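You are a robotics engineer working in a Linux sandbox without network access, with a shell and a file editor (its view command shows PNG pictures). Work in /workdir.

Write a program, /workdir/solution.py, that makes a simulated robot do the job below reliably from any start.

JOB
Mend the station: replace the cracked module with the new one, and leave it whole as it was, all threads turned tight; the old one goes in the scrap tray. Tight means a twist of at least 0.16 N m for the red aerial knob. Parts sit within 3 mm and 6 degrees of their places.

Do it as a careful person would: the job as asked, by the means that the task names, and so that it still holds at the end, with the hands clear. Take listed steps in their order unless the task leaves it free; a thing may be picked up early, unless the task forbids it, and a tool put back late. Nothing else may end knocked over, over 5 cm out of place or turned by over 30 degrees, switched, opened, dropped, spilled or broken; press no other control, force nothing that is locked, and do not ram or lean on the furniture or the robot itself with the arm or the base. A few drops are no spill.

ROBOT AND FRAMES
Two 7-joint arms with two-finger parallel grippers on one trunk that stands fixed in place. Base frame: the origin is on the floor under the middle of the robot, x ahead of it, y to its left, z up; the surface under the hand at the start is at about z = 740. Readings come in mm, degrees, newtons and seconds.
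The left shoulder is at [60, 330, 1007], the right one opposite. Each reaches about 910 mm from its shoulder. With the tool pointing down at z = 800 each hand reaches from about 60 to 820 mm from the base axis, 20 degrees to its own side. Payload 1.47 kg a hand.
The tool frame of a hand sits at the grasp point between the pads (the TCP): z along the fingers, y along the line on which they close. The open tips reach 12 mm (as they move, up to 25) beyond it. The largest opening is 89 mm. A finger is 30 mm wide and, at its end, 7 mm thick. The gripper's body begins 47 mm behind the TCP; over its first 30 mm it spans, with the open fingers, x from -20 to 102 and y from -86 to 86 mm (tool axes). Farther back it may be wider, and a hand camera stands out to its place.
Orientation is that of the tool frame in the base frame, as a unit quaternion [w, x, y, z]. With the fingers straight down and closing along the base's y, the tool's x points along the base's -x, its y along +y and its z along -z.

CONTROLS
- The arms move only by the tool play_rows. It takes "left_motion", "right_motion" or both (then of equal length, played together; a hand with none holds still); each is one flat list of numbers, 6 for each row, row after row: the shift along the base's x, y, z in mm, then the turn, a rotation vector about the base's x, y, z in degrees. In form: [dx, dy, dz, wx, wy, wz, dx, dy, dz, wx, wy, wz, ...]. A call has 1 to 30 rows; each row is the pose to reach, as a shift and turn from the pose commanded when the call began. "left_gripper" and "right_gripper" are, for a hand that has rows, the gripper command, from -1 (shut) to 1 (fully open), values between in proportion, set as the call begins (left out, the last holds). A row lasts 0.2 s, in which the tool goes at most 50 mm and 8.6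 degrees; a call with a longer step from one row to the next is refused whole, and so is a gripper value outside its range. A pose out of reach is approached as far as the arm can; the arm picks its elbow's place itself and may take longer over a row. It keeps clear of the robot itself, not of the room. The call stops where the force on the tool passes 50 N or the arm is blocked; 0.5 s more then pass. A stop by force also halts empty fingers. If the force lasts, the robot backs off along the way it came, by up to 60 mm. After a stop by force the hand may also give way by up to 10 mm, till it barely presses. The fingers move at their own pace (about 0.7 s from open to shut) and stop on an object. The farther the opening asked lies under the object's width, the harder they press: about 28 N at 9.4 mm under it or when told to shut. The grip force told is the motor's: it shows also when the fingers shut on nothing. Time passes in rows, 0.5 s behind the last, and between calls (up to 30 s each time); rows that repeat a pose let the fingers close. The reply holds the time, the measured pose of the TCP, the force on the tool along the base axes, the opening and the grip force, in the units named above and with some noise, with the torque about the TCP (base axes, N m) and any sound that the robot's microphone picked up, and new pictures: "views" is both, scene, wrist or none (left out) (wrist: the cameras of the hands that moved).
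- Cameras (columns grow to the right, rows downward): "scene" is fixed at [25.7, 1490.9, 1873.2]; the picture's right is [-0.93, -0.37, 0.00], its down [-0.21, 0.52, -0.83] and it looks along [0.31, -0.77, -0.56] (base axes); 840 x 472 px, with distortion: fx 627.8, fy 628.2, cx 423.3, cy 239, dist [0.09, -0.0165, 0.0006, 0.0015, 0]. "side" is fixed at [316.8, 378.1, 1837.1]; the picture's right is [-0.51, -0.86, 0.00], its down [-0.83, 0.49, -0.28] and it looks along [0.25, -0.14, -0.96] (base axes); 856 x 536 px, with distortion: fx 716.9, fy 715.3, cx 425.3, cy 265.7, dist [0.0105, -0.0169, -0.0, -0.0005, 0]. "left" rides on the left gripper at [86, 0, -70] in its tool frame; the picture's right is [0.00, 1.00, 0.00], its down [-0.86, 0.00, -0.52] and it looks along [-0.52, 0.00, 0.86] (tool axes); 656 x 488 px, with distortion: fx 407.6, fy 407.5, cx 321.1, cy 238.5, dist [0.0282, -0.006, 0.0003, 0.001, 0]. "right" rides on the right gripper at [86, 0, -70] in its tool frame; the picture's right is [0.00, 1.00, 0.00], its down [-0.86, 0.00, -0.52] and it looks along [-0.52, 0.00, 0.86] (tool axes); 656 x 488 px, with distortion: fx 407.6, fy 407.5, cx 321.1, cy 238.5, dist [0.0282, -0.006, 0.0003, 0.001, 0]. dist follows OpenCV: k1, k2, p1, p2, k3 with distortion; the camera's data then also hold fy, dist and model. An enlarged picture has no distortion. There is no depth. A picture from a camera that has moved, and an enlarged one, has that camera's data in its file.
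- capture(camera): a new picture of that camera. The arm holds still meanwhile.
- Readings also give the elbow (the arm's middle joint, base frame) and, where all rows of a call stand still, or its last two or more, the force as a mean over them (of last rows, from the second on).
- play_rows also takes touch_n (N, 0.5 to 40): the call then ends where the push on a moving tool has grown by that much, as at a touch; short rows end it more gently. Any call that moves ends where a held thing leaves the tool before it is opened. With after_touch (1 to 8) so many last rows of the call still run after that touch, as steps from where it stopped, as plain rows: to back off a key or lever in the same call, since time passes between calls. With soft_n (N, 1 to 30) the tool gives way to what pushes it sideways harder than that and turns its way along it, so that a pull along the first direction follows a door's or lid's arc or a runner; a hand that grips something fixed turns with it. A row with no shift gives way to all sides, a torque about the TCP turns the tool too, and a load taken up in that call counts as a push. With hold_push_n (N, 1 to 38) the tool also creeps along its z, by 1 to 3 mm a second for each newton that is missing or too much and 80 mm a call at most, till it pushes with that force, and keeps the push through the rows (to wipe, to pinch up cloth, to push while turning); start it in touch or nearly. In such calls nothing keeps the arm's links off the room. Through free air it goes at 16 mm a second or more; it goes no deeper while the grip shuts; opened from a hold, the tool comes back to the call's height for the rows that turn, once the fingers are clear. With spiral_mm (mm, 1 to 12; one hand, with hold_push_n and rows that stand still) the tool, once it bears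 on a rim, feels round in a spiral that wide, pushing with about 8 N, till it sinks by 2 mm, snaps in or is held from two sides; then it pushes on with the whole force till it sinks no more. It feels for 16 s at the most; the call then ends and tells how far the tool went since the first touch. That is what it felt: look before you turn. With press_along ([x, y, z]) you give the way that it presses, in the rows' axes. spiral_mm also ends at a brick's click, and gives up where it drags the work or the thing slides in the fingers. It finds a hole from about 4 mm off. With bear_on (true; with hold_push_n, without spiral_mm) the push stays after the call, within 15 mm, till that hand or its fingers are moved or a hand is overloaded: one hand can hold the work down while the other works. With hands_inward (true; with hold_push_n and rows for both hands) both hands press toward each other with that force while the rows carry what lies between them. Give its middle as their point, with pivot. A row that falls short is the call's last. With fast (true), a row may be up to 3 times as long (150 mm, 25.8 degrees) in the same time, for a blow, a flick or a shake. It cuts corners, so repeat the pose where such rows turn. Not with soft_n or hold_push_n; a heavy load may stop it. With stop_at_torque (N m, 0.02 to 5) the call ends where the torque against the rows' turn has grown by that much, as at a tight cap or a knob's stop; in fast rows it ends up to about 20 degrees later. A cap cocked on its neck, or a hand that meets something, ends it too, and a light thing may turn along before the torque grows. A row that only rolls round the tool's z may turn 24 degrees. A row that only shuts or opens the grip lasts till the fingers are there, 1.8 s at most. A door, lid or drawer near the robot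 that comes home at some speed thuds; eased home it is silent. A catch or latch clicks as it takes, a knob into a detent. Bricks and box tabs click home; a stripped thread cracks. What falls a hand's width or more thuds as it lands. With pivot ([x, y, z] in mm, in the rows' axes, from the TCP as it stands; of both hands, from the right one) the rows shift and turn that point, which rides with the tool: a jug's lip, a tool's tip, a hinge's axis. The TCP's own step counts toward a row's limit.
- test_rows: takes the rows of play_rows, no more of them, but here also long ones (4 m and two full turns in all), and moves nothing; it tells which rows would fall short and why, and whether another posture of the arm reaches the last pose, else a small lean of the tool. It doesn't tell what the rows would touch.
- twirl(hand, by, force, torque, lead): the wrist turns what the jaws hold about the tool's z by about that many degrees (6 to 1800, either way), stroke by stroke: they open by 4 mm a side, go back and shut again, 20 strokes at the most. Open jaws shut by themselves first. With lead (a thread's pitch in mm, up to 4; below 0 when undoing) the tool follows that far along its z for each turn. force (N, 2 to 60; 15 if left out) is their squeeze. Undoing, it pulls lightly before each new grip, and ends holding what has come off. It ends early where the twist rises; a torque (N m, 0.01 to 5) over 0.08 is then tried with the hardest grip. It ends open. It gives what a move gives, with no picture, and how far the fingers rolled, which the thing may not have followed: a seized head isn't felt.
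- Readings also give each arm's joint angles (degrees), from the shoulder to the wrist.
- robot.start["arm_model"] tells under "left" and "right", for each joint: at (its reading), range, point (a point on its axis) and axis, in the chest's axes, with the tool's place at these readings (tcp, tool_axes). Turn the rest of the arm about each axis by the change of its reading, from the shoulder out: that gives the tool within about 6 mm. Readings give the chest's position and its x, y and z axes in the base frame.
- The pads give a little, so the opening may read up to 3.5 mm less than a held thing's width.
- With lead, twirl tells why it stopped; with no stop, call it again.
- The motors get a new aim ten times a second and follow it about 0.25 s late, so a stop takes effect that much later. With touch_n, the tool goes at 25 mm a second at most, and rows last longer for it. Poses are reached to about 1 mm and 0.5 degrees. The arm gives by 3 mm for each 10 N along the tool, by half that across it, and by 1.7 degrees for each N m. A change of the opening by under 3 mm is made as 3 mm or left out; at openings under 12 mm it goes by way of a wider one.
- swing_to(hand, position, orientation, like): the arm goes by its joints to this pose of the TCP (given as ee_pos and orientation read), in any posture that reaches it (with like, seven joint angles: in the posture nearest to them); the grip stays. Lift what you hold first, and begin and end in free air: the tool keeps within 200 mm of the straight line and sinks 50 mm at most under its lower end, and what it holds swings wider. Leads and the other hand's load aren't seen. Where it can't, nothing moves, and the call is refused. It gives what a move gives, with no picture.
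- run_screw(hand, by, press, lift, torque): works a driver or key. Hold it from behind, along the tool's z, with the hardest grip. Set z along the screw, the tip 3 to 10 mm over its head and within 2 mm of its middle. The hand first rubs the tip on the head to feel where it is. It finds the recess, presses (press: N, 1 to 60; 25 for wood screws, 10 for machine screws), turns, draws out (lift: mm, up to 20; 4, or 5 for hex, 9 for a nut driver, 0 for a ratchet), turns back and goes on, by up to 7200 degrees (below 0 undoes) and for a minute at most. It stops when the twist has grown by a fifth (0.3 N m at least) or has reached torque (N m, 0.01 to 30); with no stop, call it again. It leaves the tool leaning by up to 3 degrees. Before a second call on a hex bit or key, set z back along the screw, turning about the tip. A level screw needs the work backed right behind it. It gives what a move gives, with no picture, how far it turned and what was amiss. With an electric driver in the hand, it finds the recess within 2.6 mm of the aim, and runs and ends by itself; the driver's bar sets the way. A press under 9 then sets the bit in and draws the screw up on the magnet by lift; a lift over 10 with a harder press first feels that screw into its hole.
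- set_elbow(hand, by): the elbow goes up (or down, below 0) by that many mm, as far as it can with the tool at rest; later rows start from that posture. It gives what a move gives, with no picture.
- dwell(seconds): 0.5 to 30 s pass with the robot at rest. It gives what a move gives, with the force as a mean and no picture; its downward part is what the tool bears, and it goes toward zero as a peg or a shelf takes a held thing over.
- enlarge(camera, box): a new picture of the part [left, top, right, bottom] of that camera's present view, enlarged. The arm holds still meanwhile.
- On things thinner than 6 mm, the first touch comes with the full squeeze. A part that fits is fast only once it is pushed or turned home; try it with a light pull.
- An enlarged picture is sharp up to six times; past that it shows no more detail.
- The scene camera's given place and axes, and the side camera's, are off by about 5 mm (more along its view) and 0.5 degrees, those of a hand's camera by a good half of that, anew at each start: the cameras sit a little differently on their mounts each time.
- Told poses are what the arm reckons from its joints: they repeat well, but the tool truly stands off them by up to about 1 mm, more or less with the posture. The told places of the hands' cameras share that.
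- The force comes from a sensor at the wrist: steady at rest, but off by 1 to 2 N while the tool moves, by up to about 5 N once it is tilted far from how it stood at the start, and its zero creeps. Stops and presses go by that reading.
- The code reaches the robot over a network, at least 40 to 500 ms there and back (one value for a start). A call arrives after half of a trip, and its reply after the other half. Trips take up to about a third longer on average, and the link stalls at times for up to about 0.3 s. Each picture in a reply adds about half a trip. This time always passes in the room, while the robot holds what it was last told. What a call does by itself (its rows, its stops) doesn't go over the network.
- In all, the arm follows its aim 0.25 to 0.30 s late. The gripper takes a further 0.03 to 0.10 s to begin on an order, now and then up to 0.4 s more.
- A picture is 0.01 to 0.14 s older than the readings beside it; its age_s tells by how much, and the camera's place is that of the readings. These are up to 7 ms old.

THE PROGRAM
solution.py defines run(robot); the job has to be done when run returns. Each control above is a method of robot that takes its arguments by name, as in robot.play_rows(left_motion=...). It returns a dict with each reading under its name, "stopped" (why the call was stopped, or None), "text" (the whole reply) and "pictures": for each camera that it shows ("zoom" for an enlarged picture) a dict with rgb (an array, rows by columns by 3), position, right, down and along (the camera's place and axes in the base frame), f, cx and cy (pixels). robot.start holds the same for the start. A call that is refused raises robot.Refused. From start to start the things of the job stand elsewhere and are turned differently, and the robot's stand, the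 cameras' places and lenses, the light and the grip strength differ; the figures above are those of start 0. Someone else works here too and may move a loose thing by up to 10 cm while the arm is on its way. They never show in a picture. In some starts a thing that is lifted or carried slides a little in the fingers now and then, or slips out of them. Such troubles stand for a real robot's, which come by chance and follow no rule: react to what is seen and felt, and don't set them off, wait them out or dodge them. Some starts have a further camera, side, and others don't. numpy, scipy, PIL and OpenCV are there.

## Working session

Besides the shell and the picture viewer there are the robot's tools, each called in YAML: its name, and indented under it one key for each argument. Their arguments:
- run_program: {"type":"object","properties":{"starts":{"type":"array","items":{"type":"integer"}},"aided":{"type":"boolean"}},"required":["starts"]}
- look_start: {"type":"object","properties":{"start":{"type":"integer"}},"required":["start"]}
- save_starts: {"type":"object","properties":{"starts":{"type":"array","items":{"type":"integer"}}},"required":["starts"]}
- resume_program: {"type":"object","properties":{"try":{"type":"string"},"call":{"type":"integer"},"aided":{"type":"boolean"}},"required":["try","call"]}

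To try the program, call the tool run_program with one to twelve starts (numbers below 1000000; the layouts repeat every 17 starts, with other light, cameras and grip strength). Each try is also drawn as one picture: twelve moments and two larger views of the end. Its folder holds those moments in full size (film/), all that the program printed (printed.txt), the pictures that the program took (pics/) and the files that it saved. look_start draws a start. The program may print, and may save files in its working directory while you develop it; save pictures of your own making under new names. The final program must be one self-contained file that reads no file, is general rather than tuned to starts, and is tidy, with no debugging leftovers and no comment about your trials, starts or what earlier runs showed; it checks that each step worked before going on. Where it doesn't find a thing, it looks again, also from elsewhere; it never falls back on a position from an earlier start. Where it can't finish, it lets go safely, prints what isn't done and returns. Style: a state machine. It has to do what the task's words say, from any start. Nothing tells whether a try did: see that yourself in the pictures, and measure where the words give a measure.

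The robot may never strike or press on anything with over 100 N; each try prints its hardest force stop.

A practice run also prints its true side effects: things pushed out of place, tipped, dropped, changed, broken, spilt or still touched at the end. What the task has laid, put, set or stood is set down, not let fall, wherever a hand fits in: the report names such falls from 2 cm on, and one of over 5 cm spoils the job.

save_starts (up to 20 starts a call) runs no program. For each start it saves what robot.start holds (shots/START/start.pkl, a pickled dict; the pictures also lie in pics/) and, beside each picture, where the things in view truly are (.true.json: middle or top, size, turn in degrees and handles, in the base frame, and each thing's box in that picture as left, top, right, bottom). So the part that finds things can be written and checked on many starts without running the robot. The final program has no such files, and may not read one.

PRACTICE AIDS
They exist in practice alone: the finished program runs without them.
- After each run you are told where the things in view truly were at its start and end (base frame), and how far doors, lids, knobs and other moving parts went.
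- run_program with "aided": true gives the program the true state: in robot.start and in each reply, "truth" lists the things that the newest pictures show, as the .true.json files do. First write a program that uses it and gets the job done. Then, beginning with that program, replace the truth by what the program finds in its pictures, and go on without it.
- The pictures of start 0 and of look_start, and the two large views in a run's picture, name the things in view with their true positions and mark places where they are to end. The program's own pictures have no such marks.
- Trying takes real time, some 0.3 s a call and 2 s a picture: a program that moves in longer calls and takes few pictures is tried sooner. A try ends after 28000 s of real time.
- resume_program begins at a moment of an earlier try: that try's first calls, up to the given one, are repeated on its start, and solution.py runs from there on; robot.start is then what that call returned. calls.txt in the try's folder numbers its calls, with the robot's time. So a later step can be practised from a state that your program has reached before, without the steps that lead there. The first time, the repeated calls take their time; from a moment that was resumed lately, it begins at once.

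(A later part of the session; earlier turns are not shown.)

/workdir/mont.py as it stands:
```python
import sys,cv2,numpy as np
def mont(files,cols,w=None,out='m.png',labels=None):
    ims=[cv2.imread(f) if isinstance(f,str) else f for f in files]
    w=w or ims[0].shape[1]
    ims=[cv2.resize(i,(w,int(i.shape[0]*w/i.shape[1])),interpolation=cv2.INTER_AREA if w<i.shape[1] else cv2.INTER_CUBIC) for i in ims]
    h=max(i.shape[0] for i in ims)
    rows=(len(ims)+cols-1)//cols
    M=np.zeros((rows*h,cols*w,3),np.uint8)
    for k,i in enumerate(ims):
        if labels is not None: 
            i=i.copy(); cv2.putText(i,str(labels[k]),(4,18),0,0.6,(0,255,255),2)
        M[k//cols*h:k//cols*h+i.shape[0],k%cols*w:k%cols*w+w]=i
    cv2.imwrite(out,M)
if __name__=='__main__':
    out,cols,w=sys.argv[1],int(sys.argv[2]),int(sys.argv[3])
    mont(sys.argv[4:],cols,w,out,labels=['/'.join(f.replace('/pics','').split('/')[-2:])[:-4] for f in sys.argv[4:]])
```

View /workdir/v/side_a.png

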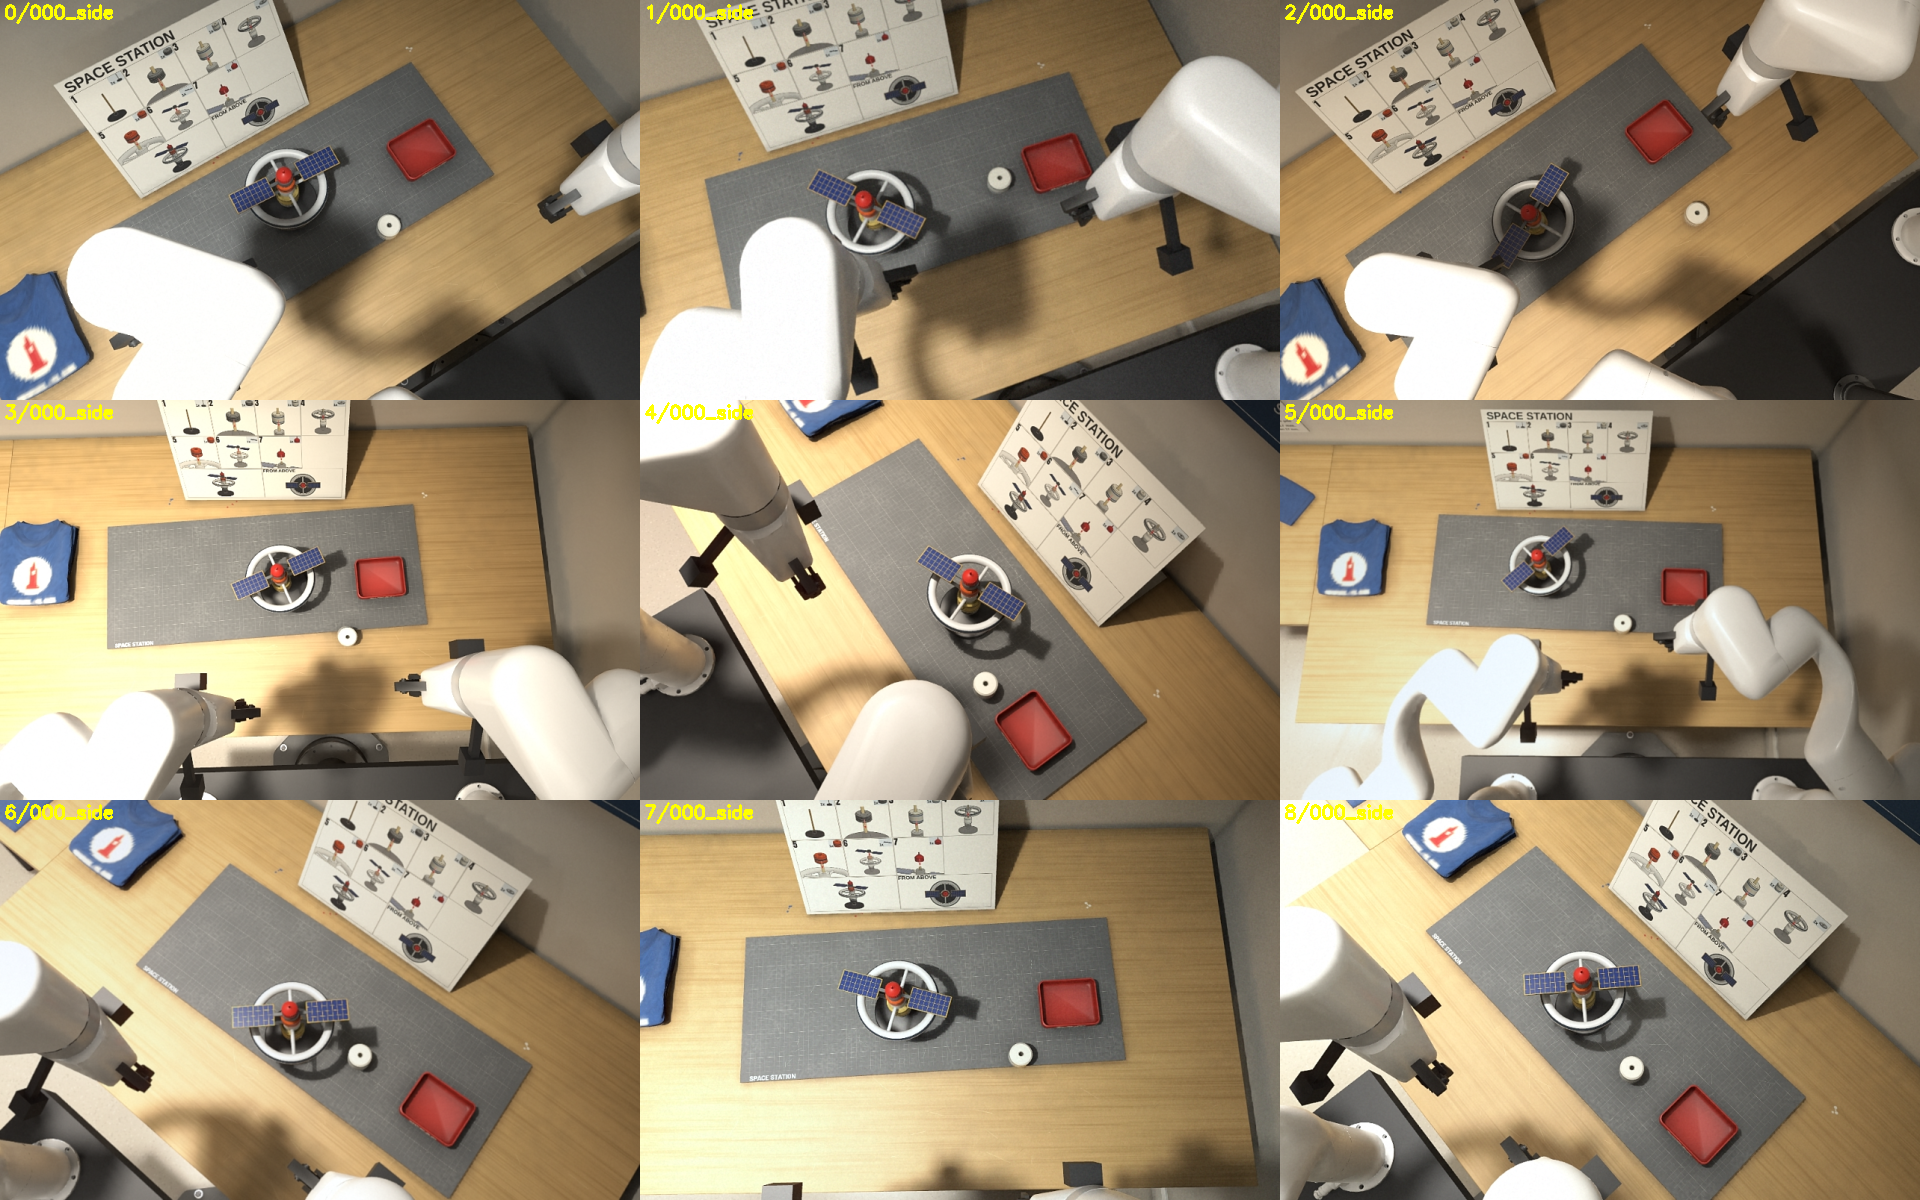

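View /workdir/v/side_b.png

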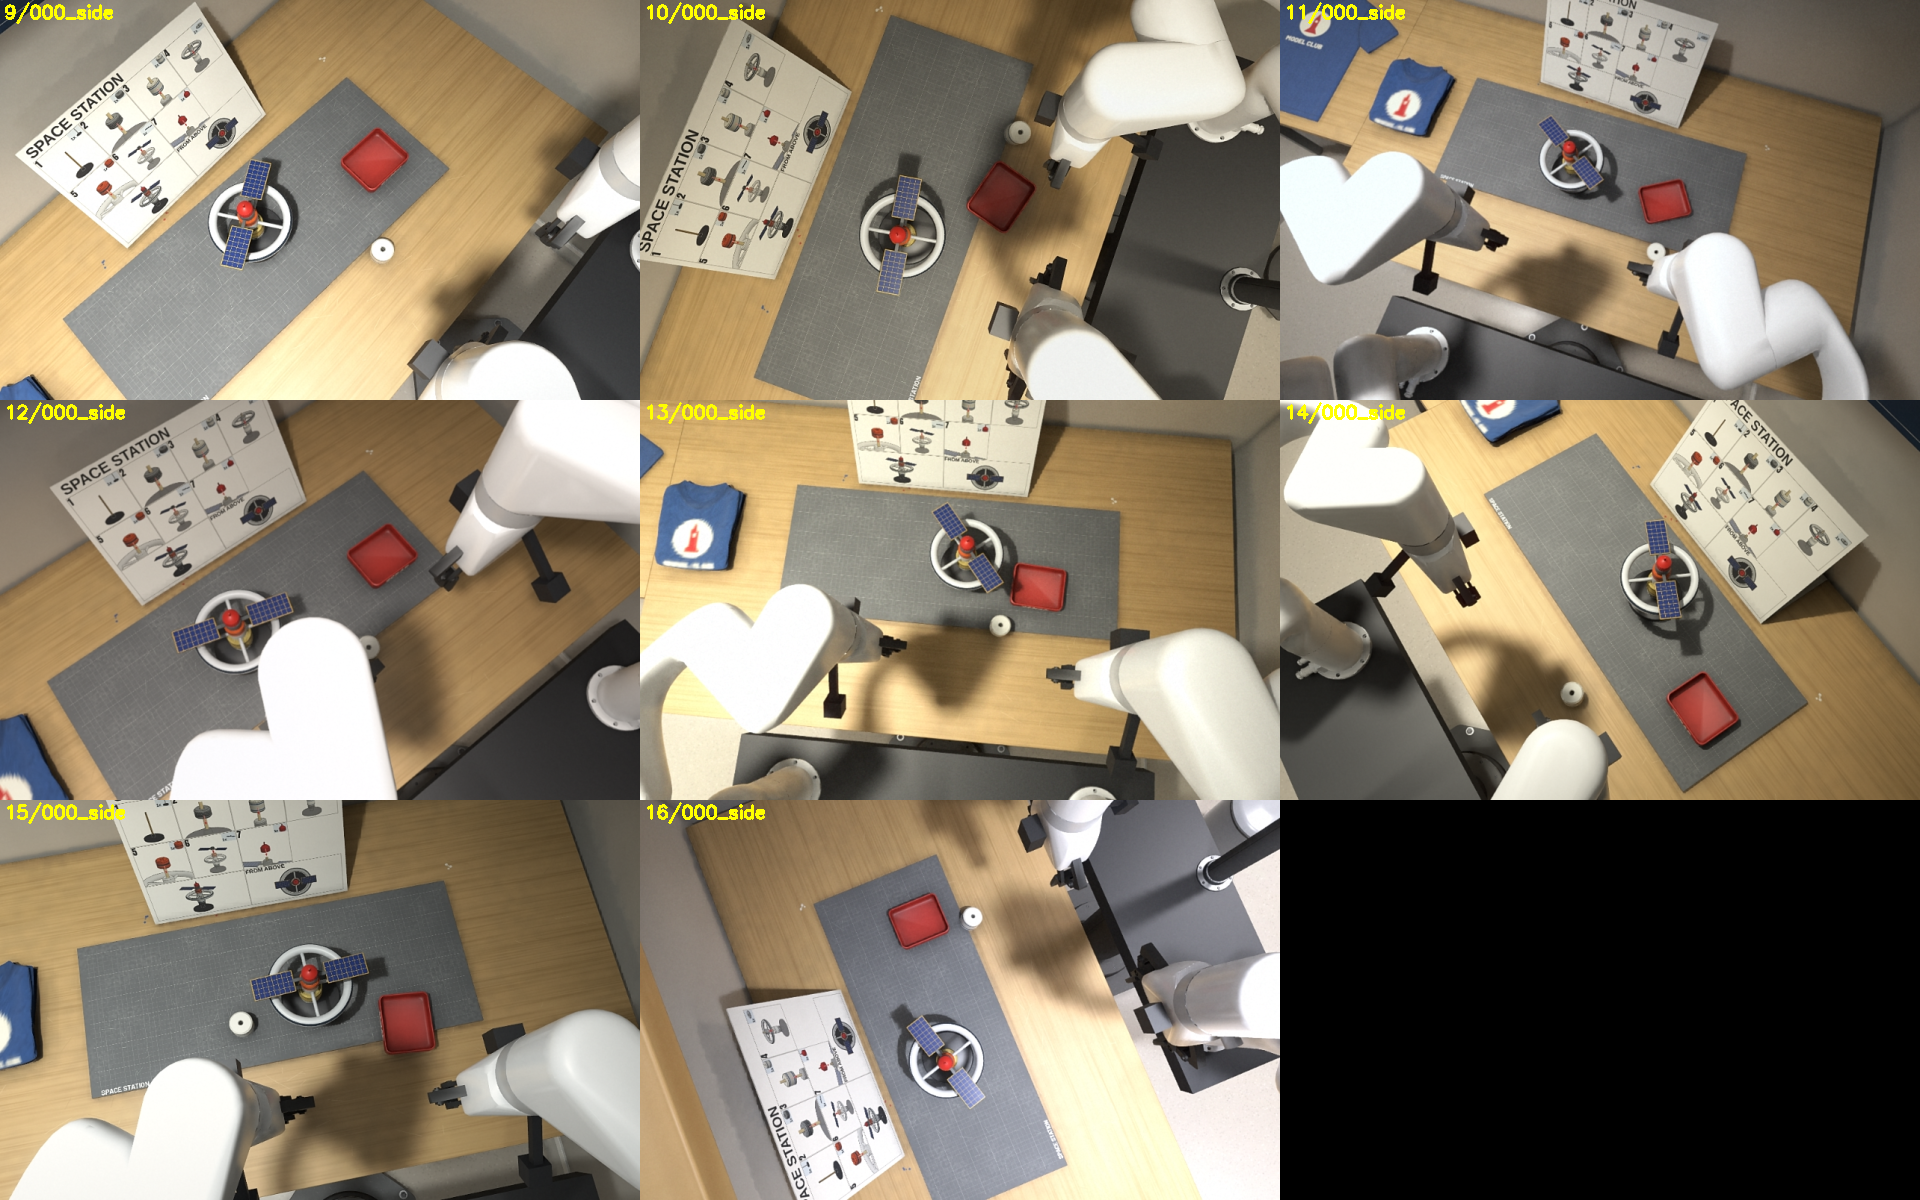

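View /workdir/v/scene_a.png

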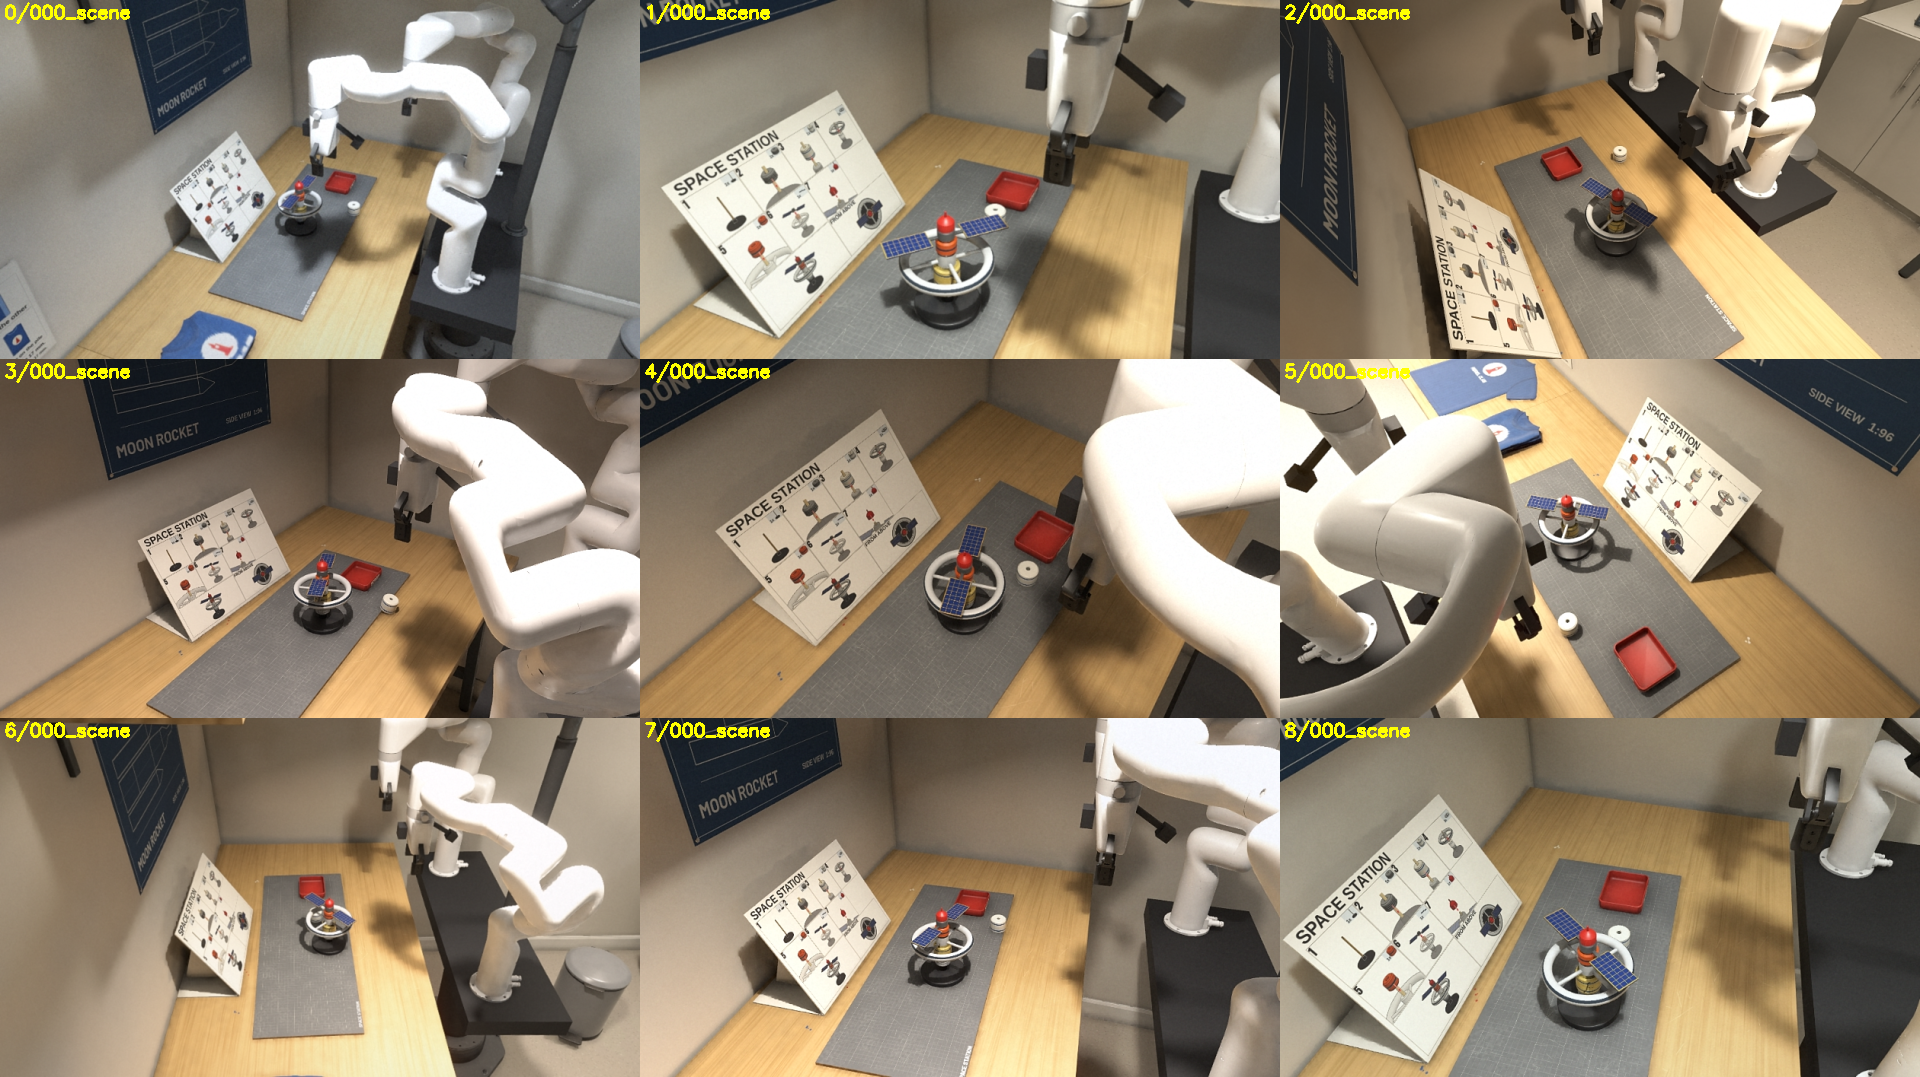

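```bash
cd /workdir; cat > solution.py <<'E'
import numpy as np, cv2
from scipy.spatial.transform import Rotation as Ro
def quat(R):
    q=Ro.from_matrix(R).as_quat(); return [float(q[3]),float(q[0]),float(q[1]),float(q[2])]
def rot(q): return Ro.from_quat([q[1],q[2],q[3],q[0]]).as_matrix()
DOWN=np.diag([-1.,1,-1])
def Rz(a): return Ro.from_euler('z',a,degrees=True).as_matrix()
def Ry(a): return Ro.from_euler('y',a,degrees=True).as_matrix()
class A:
    def __init__(s,robot): s.r=robot; s.last=robot.start
    def move(s,h,p,R,**k):
        p0=np.array(s.last[h+'_ee_pos']);R0=rot(s.last[h+'_orientation'])
        d=np.array(p)-p0; w=Ro.from_matrix(R@R0.T).as_rotvec(degrees=True)
        n=int(max(np.linalg.norm(d)/35,np.linalg.norm(w)/7))+1
        rows=[]
        for i in range(1,n+1): rows+=list(d*i/n)+list(w*i/n)
        s.last=s.r.play_rows(**{h+'_motion':[float(x) for x in rows]},**k)
        print(s.last['text']); return s.last
def proj(pic,P):
    d=np.array(P)-pic['position']; z=d@pic['along']
    return pic['cx']+pic['f']*d@pic['right']/z, pic['cy']+pic['f']*d@pic['down']/z
def run(robot):
    a=A(robot)
    print(robot.start.get('truth'))
    r=robot.enlarge(camera='side',box=[70,0,420,270])
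    print(r['text'], {k:v for k,v in r['pictures']['zoom'].items() if k!='rgb'})
    r=a.move('left',[520,272,1050],DOWN@np.eye(3),views='wrist')
    r=a.move('left',[615,272,1000],DOWN@np.eye(3),views='wrist')
    r=a.move('left',[615,272,1100],DOWN@np.eye(3))
    r=a.move('left',[640,330,1100],Ry(-25)@DOWN,views='wrist')
    robot.enlarge(camera='left',box=[100,100,400,330])
    robot.enlarge(camera='left',box=[250,100,550,330])
    r=a.move('left',[460,272,1050],Ry(-30)@DOWN)
    r=a.move('left',[470,272,830],Ry(-45)@DOWN,views='wrist')
    u,v=proj(r['pictures']['left'],[615,272,820]); robot.enlarge(camera='left',box=[int(u-100),int(v-75),int(u+100),int(v+75)])
    u,v=proj(r['pictures']['left'],[615,272,910]); robot.enlarge(camera='left',box=[int(u-100),int(v-75),int(u+100),int(v+75)])
    r=a.move('left',[460,272,1050],Ry(-30)@DOWN)
    r=a.move('left',[461,200,1050],DOWN)
    r=a.move('left',[461,126,850],DOWN,views='wrist')
    u,v=proj(r['pictures']['left'],[461,126,778]); robot.enlarge(camera='left',box=[int(u-100),int(v-75),int(u+100),int(v+75)])
E
```

```text
(no output)
```

run_program:
  starts: [0]
  aided: true

```text
start 0: the program crashed; ended at 14 s after 11 calls; force stops 0; side effects: none; picture: runs/002_start0/film.png
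truly, at the start (base frame, mm): station stand middle [615.0, 272.0, 840.0], turned -93.0 degrees; engine module middle [615.0, 272.0, 795.0], turned -93.0 degrees; new module middle [461.0, 126.0, 768.0], turned -102.0 degrees; habitat ring middle [615.0, 272.0, 860.0], turned -93.0 degrees; crew module middle [615.0, 272.0, 889.0], turned -93.0 degrees; solar array middle [615.0, 272.0, 912.0], turned -93.0 degrees; red aerial knob middle [615.0, 272.0, 938.0], turned -93.0 degrees; cracked module middle [615.0, 272.0, 826.0], turned -93.0 degrees; scrap tray top [569.0, -28.0, 752.0], turned -89.0 degrees
truly, at the end (base frame, mm): station stand middle [615.0, 272.0, 840.0], turned -93.0 degrees; engine module middle [615.0, 272.0, 795.0], turned -93.0 degrees; new module middle [461.0, 126.0, 768.0], turned -102.0 degrees; habitat ring middle [615.0, 272.0, 860.0], turned -93.0 degrees; crew module middle [615.0, 272.0, 889.0], turned -93.0 degrees; solar array middle [615.0, 272.0, 912.0], turned -93.0 degrees; red aerial knob middle [615.0, 272.0, 938.0], turned -93.0 degrees; cracked module middle [615.0, 272.0, 826.0], turned -93.0 degrees; scrap tray top [569.0, -28.0, 752.0], turned -89.0 degrees; station board middle [602.0, 262.0, 744.0], turned -89.0 degrees; scrap tray middle [569.0, -28.0, 761.0], turned -89.0 degrees; station leaflet middle [885.0, 329.0, 873.0], turned -89.0 degrees

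left joints allow a turn about the tool's z of: [350.0, -30.0]
chest position: [-0.1, -0.0, 1007.1]
chest axes: [[1.0, 0.0001, 0.0001], [-0.0001, 1.0, 0.0], [-0.0001, 0.0, 1.0]]
t: 11.0
left_ee_pos: [458.9, 272.8, 1049.8]
left_orientation: [0.262, -0.001, 0.965, 0.0]
left_wrist_force: [-0.2, -1.3, -0.6]
left_ft_torque: [0.17, -0.06, 0.09]
left_width: 88.9
left_gripper_force: 0.1
left_joint angles: [-47.7, -55.5, 44.6, 143.8, 49.4, 56.1, 152.2]
left_elbow: [-60.9, 141.9, 1204.1]
right_ee_pos: [318.9, -30.8, 1143.8]
right_orientation: [0.0, 0.0, 1.0, 0.0]
right_wrist_force: [-0.3, 0.1, 0.2]
right_ft_torque: [-0.01, -0.05, 0.0]
right_width: 88.9
right_gripper_force: 0.0
right_joint angles: [44.0, -14.1, 4.2, 102.6, 1.0, 91.6, -131.9]
right_elbow: [41.9, -342.1, 1303.9]
left joints allow a turn about the tool's z of: [360.0, -30.0]
chest position: [-0.1, -0.0, 1007.1]
chest axes: [[1.0, 0.0001, 0.0001], [-0.0001, 1.0, 0.0], [-0.0001, 0.0, 1.0]]
t: 13.3
left_ee_pos: [470.7, 272.3, 829.5]
left_orientation: [0.383, 0.0, 0.924, 0.002]
left_wrist_force: [-0.2, -1.4, -0.2]
left_ft_torque: [0.15, -0.04, 0.14]
left_width: 88.9
left_gripper_force: 0.1
left_joint angles: [-65.9, -49.1, 94.9, 154.8, 137.7, 25.2, 93.6]
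left_elbow: [16.0, 104.1, 1195.9]
right_ee_pos: [318.9, -30.9, 1143.8]
right_orientation: [0.0, 0.0, 1.0, 0.0]
right_wrist_force: [-0.2, -0.1, -0.3]
right_ft_torque: [0.01, -0.03, -0.01]
right_width: 88.9
right_gripper_force: 0.1
right_joint angles: [44.0, -14.2, 4.2, 102.6, 1.0, 91.5, -131.9]
right_elbow: [41.9, -342.1, 1303.9]
left joints allow a turn about the tool's z of: [70.0, -150.0]
chest position: [0.0, -0.0, 1007.1]
chest axes: [[1.0, 0.0, 0.0], [0.0, 1.0, 0.0], [0.0, 0.0, 1.0]]
Traceback (most recent call last):
  File "solution.py", line 36, in run
    u,v=proj(r['pictures']['left'],[615,272,910]); robot.enlarge(camera='left',box=[int(u-100),int(v-75),int(u+100),int(v+75)])
                                                   ~~~~~~~~~~~~~^^^^^^^^^^^^^^^^^^^^^^^^^^^^^^^^^^^^^^^^^^^^^^^^^^^^^^^^^^^^^^^
Refused: 584 is not a number from 0 to 488
```

```bash
cd /workdir; ls -R runs/002_start0; cat runs/002_start0/calls.txt; head -c 5000 runs/002_start0/printed.txt
```

```text
runs/002_start0:
calls.txt
film
film.png
pics
printed.txt
solution.py

runs/002_start0/film:
00_0s.png
01_0s.png
02_6s.png
03_6s.png
04_6s.png
05_6s.png
06_13s.png
07_13s.png
08_13s.png
09_13s.png
10_14s.png
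11_14s.png

runs/002_start0/pics:
000_left.json
000_left.png
000_right.json
000_right.png
000_scene.json
000_scene.png
000_side.json
000_side.png
001_zoom.json
001_zoom.png
002_left.json
002_left.png
003_left.json
003_left.png
006_left.json
006_left.png
007_zoom.json
007_zoom.png
008_zoom.json
008_zoom.png
010_left.json
010_left.png
012_zoom.json
012_zoom.png
1 0.2 s enlarge
2 2.8 s play_rows
3 4.7 s play_rows
4 6.2 s play_rows
5 7.9 s play_rows
6 8.4 s enlarge
7 8.8 s enlarge
8 11.0 s play_rows
9 13.3 s play_rows
10 13.8 s enlarge
[{'name': 'station stand', 'centre': [615.0, 272.0, 840.0], 'size': [120.0, 120.0, 185.0], 'yaw': -93.0, 'tilt': 0, 'foot_top_z': [748.0, 933.0]}, {'name': 'engine module', 'centre': [615.0, 272.0, 795.0], 'size': [40.0, 40.0, 22.0], 'yaw': -93.0, 'tilt': 0, 'foot_top_z': [784.0, 806.0]}, {'name': 'new module', 'centre': [461.0, 126.0, 768.0], 'size': [46.0, 46.0, 40.0], 'yaw': -102.0, 'tilt': 0, 'foot_top_z': [748.0, 788.0]}, {'name': 'habitat ring', 'centre': [615.0, 272.0, 860.0], 'size': [167.0, 167.0, 33.0], 'yaw': -93.0, 'tilt': 0, 'foot_top_z': [843.0, 876.0]}, {'name': 'crew module', 'centre': [615.0, 272.0, 889.0], 'size': [36.0, 36.0, 26.0], 'yaw': -93.0, 'tilt': 0, 'foot_top_z': [876.0, 902.0]}, {'name': 'solar array', 'centre': [615.0, 272.0, 912.0], 'size': [208.0, 40.0, 20.0], 'yaw': -93.0, 'tilt': 0, 'foot_top_z': [902.0, 922.0]}, {'name': 'red aerial knob', 'centre': [615.0, 272.0, 938.0], 'size': [28.0, 28.0, 33.0], 'yaw': -93.0, 'tilt': 0, 'foot_top_z': [922.0, 955.0]}, {'name': 'cracked module', 'centre': [615.0, 272.0, 826.0], 'size': [46.0, 46.0, 40.0], 'yaw': -93.0, 'tilt': 0, 'foot_top_z': [806.0, 846.0]}, {'name': 'scrap tray', 'top': [569.0, -28.0, 752.0], 'size': [114.0, 94.0], 'yaw': -89.0}]
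1.99 times; it has an f, cx and cy of its own {'position': array([ 316.8,  378.1, 1837.1]), 'right': array([-0.5074, -0.8617,  0.    ]), 'down': array([-0.8261,  0.4864, -0.2847]), 'along': array([ 0.2454, -0.1445, -0.9586]), 'f': 1423.5, 'cx': 785.1, 'cy': 528.0, 'age_s': 0.026}
t: 2.8
left_ee_pos: [520.0, 272.3, 1049.5]
left_orientation: [-0.002, -0.001, 1.0, 0.001]
left_wrist_force: [0.3, -0.4, 0.0]
left_ft_torque: [0.06, 0.03, 0.0]
left_width: 88.9
left_gripper_force: 0.1
left_joint angles: [-75.9, -15.0, 74.9, 106.3, 14.6, 78.3, 175.5]
left_elbow: [94.0, 256.8, 1293.9]
right_ee_pos: [318.8, -30.8, 1143.8]
right_orientation: [0.0, 0.0, 1.0, 0.0]
right_wrist_force: [-0.2, 0.0, 0.2]
right_ft_torque: [-0.01, -0.03, -0.01]
right_width: 88.9
right_gripper_force: 0.1
right_joint angles: [44.0, -14.2, 4.2, 102.6, 1.0, 91.5, -131.9]
right_elbow: [41.9, -342.1, 1303.9]
left joints allow a turn about the tool's z of: [360.0, -30.0]
chest position: [0.0, -0.0, 1007.1]
chest axes: [[1.0, 0.0, 0.0], [0.0, 1.0, 0.0], [0.0, 0.0, 1.0]]
t: 4.7
left_ee_pos: [615.1, 271.4, 999.8]
left_orientation: [0.001, 0.0, 1.0, -0.002]
left_wrist_force: [-0.2, 0.2, 0.4]
left_ft_torque: [-0.02, -0.05, 0.0]
left_width: 88.9
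left_gripper_force: 0.1
left_joint angles: [-121.2, -33.5, 109.3, 89.5, 32.1, 79.9, 165.4]
left_elbow: [193.9, 204.9, 1241.8]
right_ee_pos: [318.7, -30.9, 1143.8]
right_orientation: [0.0, 0.0, 1.0, 0.0]
right_wrist_force: [-0.1, 0.1, 0.2]
right_ft_torque: [0.01, -0.01, -0.01]
right_width: 88.9
right_gripper_force: 0.0
right_joint angles: [44.0, -14.2, 4.2, 102.6, 1.0, 91.5, -131.9]
right_elbow: [41.9, -342.1, 1303.9]
left joints allow a turn about the tool's z of: [360.0, -20.0]
chest position: [-0.1, -0.0, 1007.1]
chest axes: [[1.0, 0.0, 0.0002], [0.0, 1.0, 0.0], [-0.0002, 0.0, 1.0]]
t: 6.2
left_ee_pos: [615.1, 272.1, 1100.4]
left_orientation: [0.002, -0.001, 1.0, 0.001]
left_wrist_force: [0.2, -0.1, -0.3]
left_ft_torque: [0.02, 0.02, 0.0]
left_width: 88.9
left_gripper_force: 0.1
left_joint angles: [-128.5, -32.1, 110.2, 71.1, 30.0, 95.6, 168.4]
left_elbow: [204.9, 227.0, 1246.2]
right_ee_pos: [318.9, -30.8, 1143.8]
right_orientation: [0.0, 0.0, 1.0, 0.0]
right_wrist_force: [0.0, -0.2, 0.1]
right_ft_torque: [0.04, 0.0, 0.0]
right_width: 88.9
right_gripper_force: 0.0
right_joint angles: [44.0, -14.2, 4.2, 102.6, 1.0, 91.5, -131.9]
right_elbow: [41.9, -342.1, 1303.9]
left joints allow a turn about the tool's z of: [360.0, -10.0]
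chest position: [0.1, -0.0, 1007.1]
chest axes: [[1.0, 0.0, -0.0001], [0.0, 1.0, 0.0], [0.0001, 0.0, 1.0]]
t: 7.9
left_ee_pos: [640.4, 329.3, 1100.2]
left_orientation: [0.214, 0.003, 0.977, -0.001]
left_wrist_force: [-0.2, -1.3, -0.4]
left_ft_torque: [0.17, -0.05, 0.08]
left_width: 88.9
left_gripper_force: 0.0
left_joint angles: [-99.4, -22.3, 86.7, 101.4, 31.0, 57.3, 159.8]
left_elbow: [129.0, 232.1, 1279.1]
right_ee_pos: [318.8, -30.9, 1143.8]
right_orientation: [0.0, 0.0, 1.0, 0.0]
right_wrist_force: [0.0, -0.1, -0.2]
right_ft_torque: [0.02, 0.0, 0.0]
right_width: 88.9
right_gripper_force: 0.1
right_joint angles: [44.0, -14.1, 4.2, 102.6, 1.0, 91.6, -131.9]
right_elbow: [41.9, -342.1, 1303.9]
left joints allow a turn about the tool's z of: [350.0, -30.0]
chest position: [-0.1, -0.0, 1007.1]
chest axes: [[1.0, 0.0001, 0.0001], [-0.0001, 1.0, 0.0], [-0.0001, 0.0, 1.0]]
t: 11.0
left_ee_pos: [458.9, 272.8, 1049.8]
left_orientation: [0.262, -0.001, 0.965, 0.0]
left_wrist_force: [-0.2, -1.3, -0.6]
left_ft_torque: [0.17, -0.06, 0.09]
left_width: 88.9
left_gripper_force: 0.1
left_joint angles: [-47.7, -55.5, 44.6, 143.8, 49.4, 56.1, 152.2]
left_elbow: [-60.9, 141.9, 1204.1]
right_ee_pos: [318.9, -30.8, 1143.8]
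right_orientation: [0.0, 0.0, 1.0, 0.0]
right_wrist_force: [-0.3, 0.1, 0.2]
```

```bash
cd /workdir; P=runs/002_start0/pics; python3 mont.py v/a.png 3 656 $P/002_left.png $P/003_left.png $P/006_left.png $P/010_left.png $P/012_zoom.png $P/008_zoom.png
```

```text
(no output)
```

View /workdir/v/a.png

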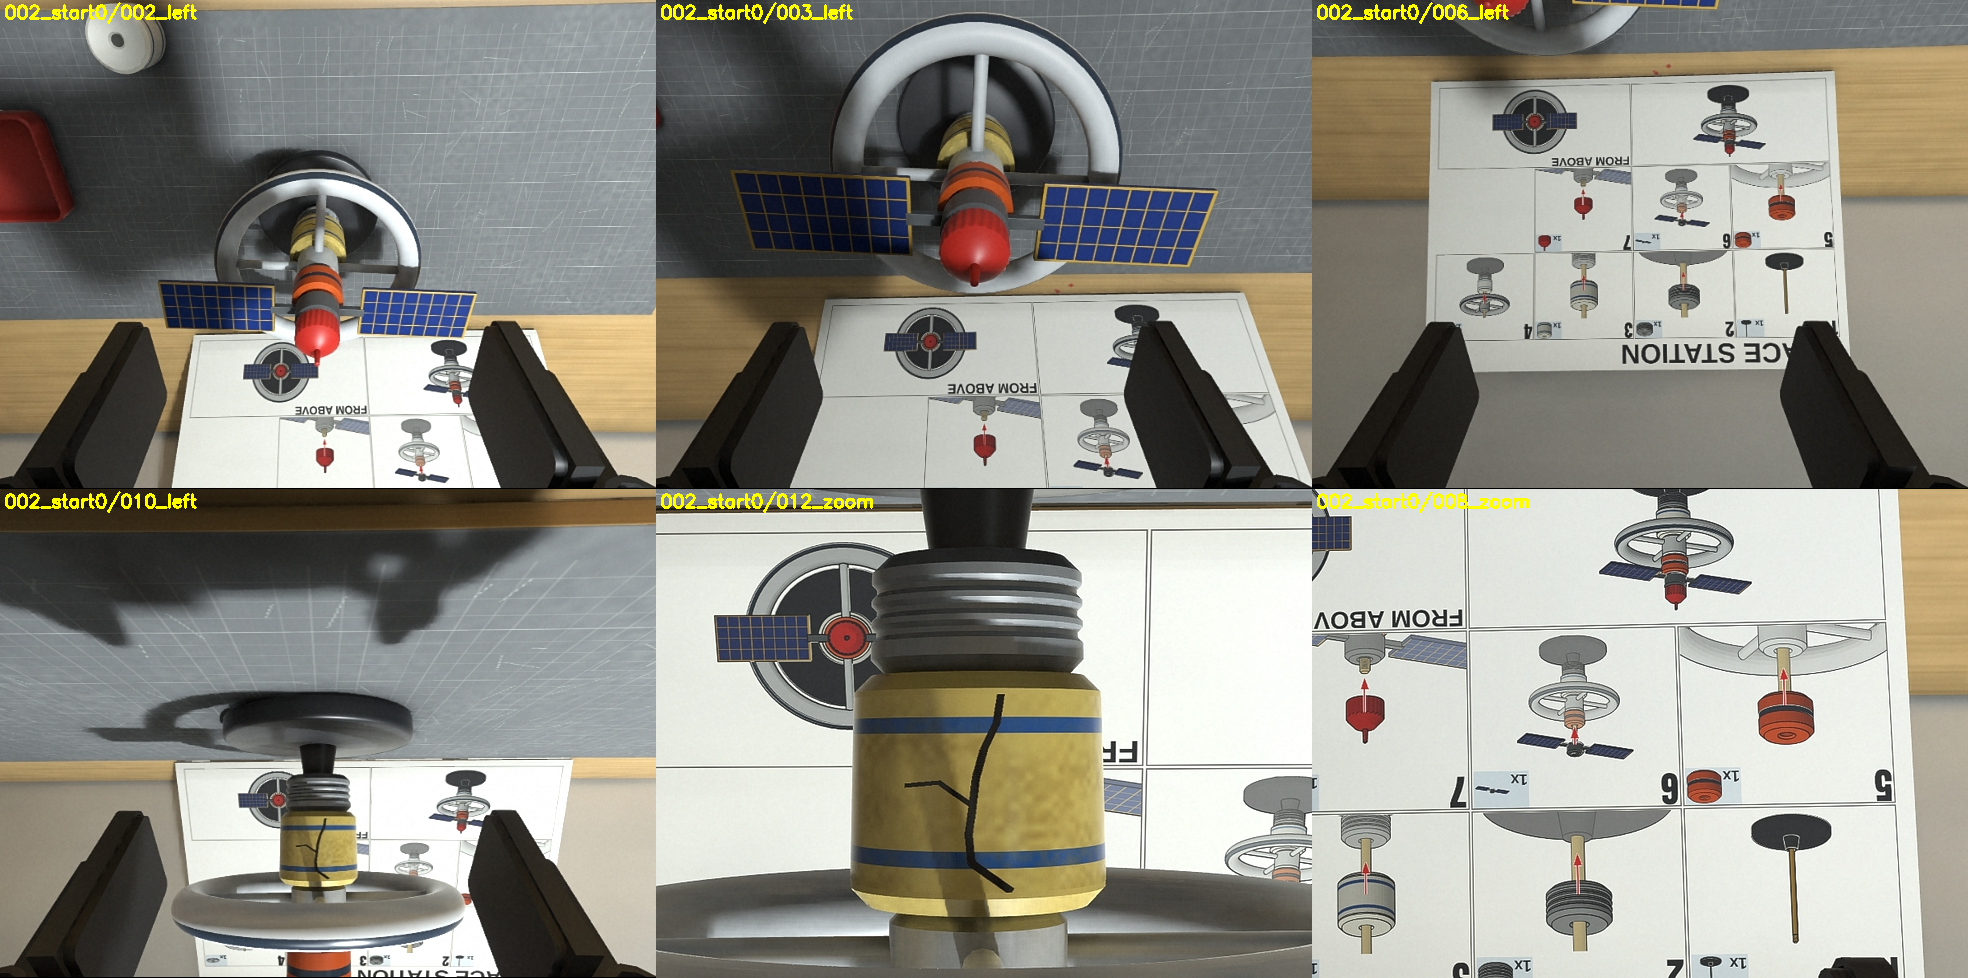

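View /workdir/runs/002_start0/pics/001_zoom.png

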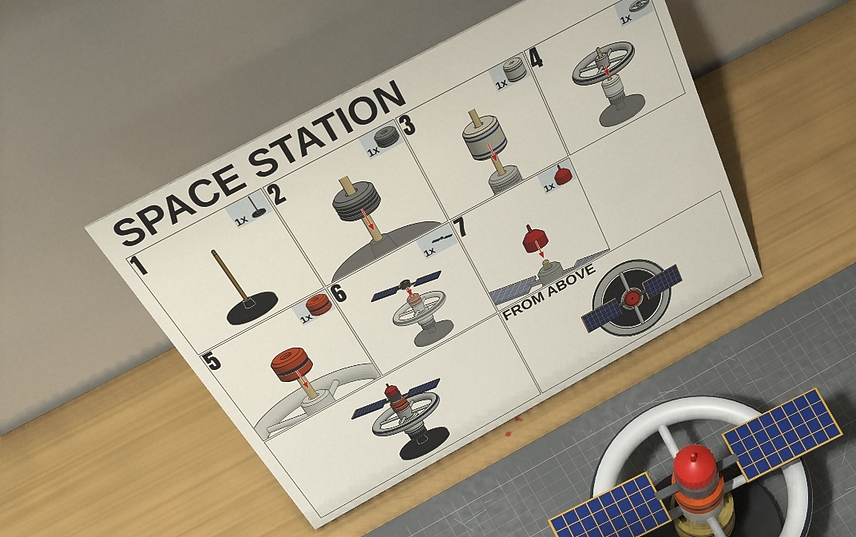

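View /workdir/runs/002_start0/film.png

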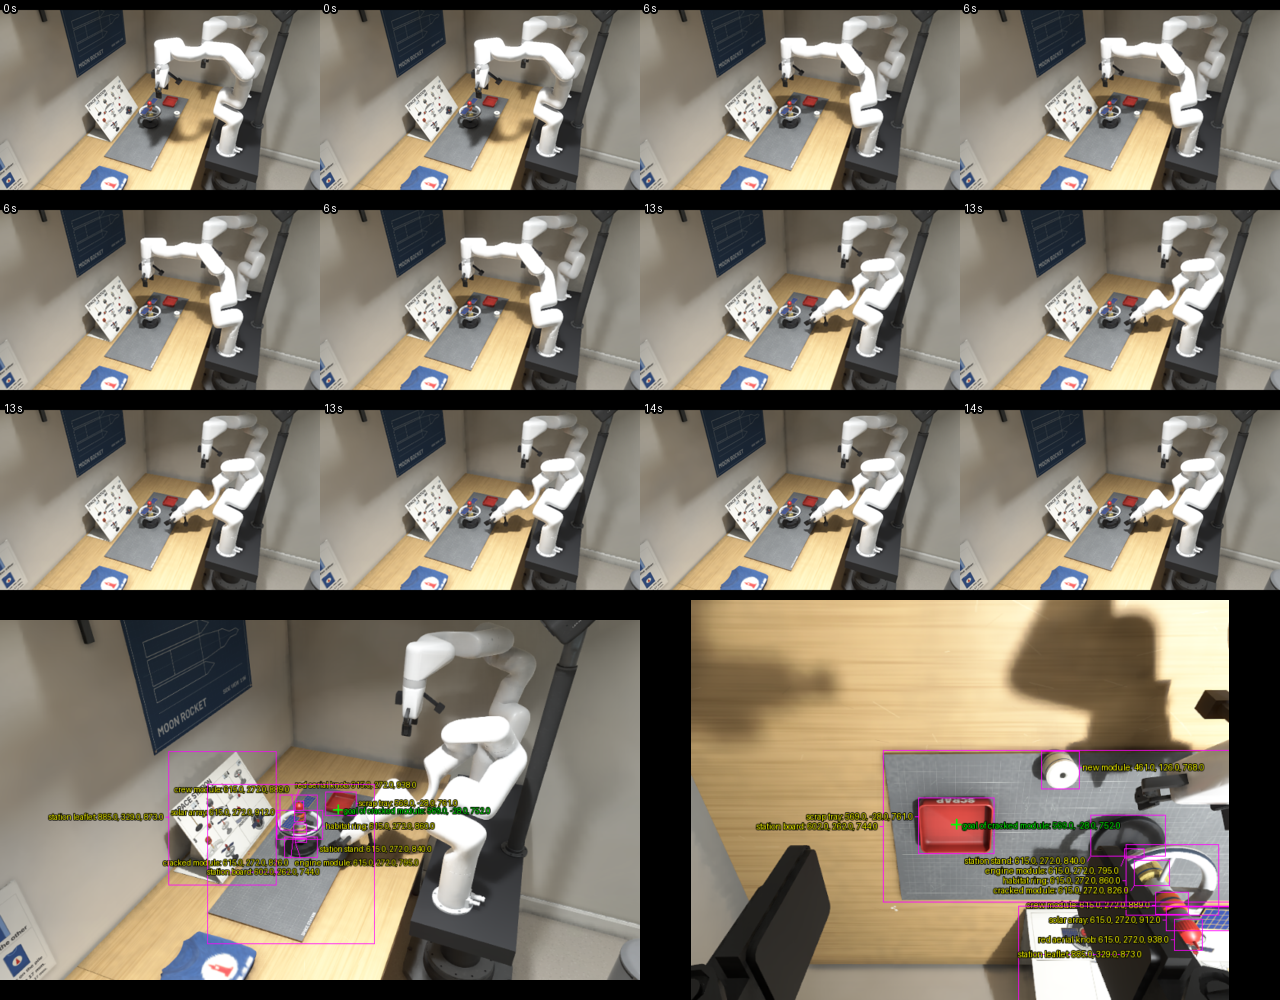

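```bash
cd /workdir; cat > xlib.py <<'E'
import numpy as np, cv2, pickle
from scipy.spatial.transform import Rotation as Ro
np.set_printoptions(precision=2,suppress=True,linewidth=200)
def quat(R):
    q=Ro.from_matrix(R).as_quat(); return [float(q[3]),float(q[0]),float(q[1]),float(q[2])]
def rot(q): return Ro.from_quat([q[1],q[2],q[3],q[0]]).as_matrix()
DOWN=np.diag([-1.,1,-1])
def Rz(a): return Ro.from_euler('z',a,degrees=True).as_matrix()
def Ry(a): return Ro.from_euler('y',a,degrees=True).as_matrix()
def Rx(a): return Ro.from_euler('x',a,degrees=True).as_matrix()
class A:
    def __init__(s,robot): s.r=robot; s.last=robot.start; s.shots=[]
    def p(s,h): return np.array(s.last[h+'_ee_pos'])
    def R(s,h): return rot(s.last[h+'_orientation'])
    def log(s,h,tag,r):
        s.last=r
        extra=[l for l in r['text'].split('\n') if not l.startswith(('left_','right_','chest','t:'))]
        e=Ro.from_matrix(s.R(h)@DOWN.T).as_euler('xyz',degrees=True)
        print(tag,'t',r['t'],h,r[h+'_ee_pos'],e,'F',r[h+'_wrist_force'],'T',r[h+'_ft_torque'],'w',r[h+'_width'],r[h+'_gripper_force'],'j7',r[h+'_joint angles'][6],r['stopped'],extra)
        return r
    def move(s,h,p=None,R=None,step=35,hold=0,tag='mv',grip=None,**k):
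        p0=s.p(h);R0=s.R(h)
        d=np.zeros(3) if p is None else np.array(p)-p0; w=np.zeros(3) if R is None else Ro.from_matrix(R@R0.T).as_rotvec(degrees=True)
        n=min(30-hold,int(max(np.linalg.norm(d)/step,np.linalg.norm(w)/7))+1)
        rows=[]
        for i in list(range(1,n+1))+[n]*hold: rows+=list(d*i/n)+list(w*i/n)
        if grip is not None: k[h+'_gripper']=float(np.clip(grip/89*2-1,-1,1))
        return s.log(h,tag,s.r.play_rows(**{h+'_motion':[float(x) for x in rows]},**k))
    def by(s,h,d,**k): return s.move(h,s.p(h)+d,**k)
    def snap(s,h,name):
        r=s.r.capture(camera=h); s.pic=r['pictures'][h]
        s.save(name,s.pic,h); return s.pic
    def save(s,name,pic,h):
        pickle.dump(dict(pic=pic,p=s.p(h),R=s.R(h),w=s.last[h+'_width']),open(name+'.pkl','wb'))
        cv2.imwrite(name+'.png',pic['rgb'][:,:,::-1])
    def zoom(s,h,name,P,half=100):
        p,R=s.p(h),s.R(h)
        pic=dict(position=p+R@[86,0,-70],right=R@[0,1,0],down=R@[-.856,0,-.517],along=R@[-.517,0,.856],f=407.6,cx=321,cy=238)
        u,v=proj(pic,P); hv=half*488/656
        u=np.clip(u,half,656-half); v=np.clip(v,hv,488-hv)
        r=s.r.enlarge(camera=h,box=[int(u-half),int(v-hv),int(u+half),int(v+hv)])
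        s.save(name,r['pictures']['zoom'],h)
def proj(pic,P):
    d=np.array(P)-pic['position']; z=d@pic['along']
    return pic['cx']+pic['f']*d@pic['right']/z, pic['cy']+pic['f']*d@pic['down']/z
E
cat xlib.py - > solution.py <<'E'
def run(robot):
    a=A(robot); h='left'
    a.move(h,[520,272,1050],Ry(-30)@DOWN)
    a.move(h,[490,272,1030],Ry(-59)@DOWN)
    a.snap(h,'h1'); a.zoom(h,'h1a',[615,272,930],70); a.zoom(h,'h1b',[615,272,870],70)
    a.move(h,[520,272,1050],Ry(-30)@DOWN)
    a.move(h,[520,450,1000],DOWN)
    for w in (88,60,46,36,28,15,0):
        a.move(h,[520,450,785],DOWN,grip=w,hold=3)
        a.move(h,[520,450,750],DOWN,step=2,touch_n=3,tag='touch%d'%w)
        a.log(h,'dwell',robot.dwell(seconds=0.5))
        a.by(h,[0,0,20])
    a.move(h,[520,450,1020],DOWN,grip=50)
    a.move(h,[615,272,1020],DOWN)
    a.move(h,[615,272,949],DOWN,step=10)
    for i in range(4): a.move(h,[615,272,949],DOWN)
    a.snap(h,'k0')
E
```

```text
(no output)
```

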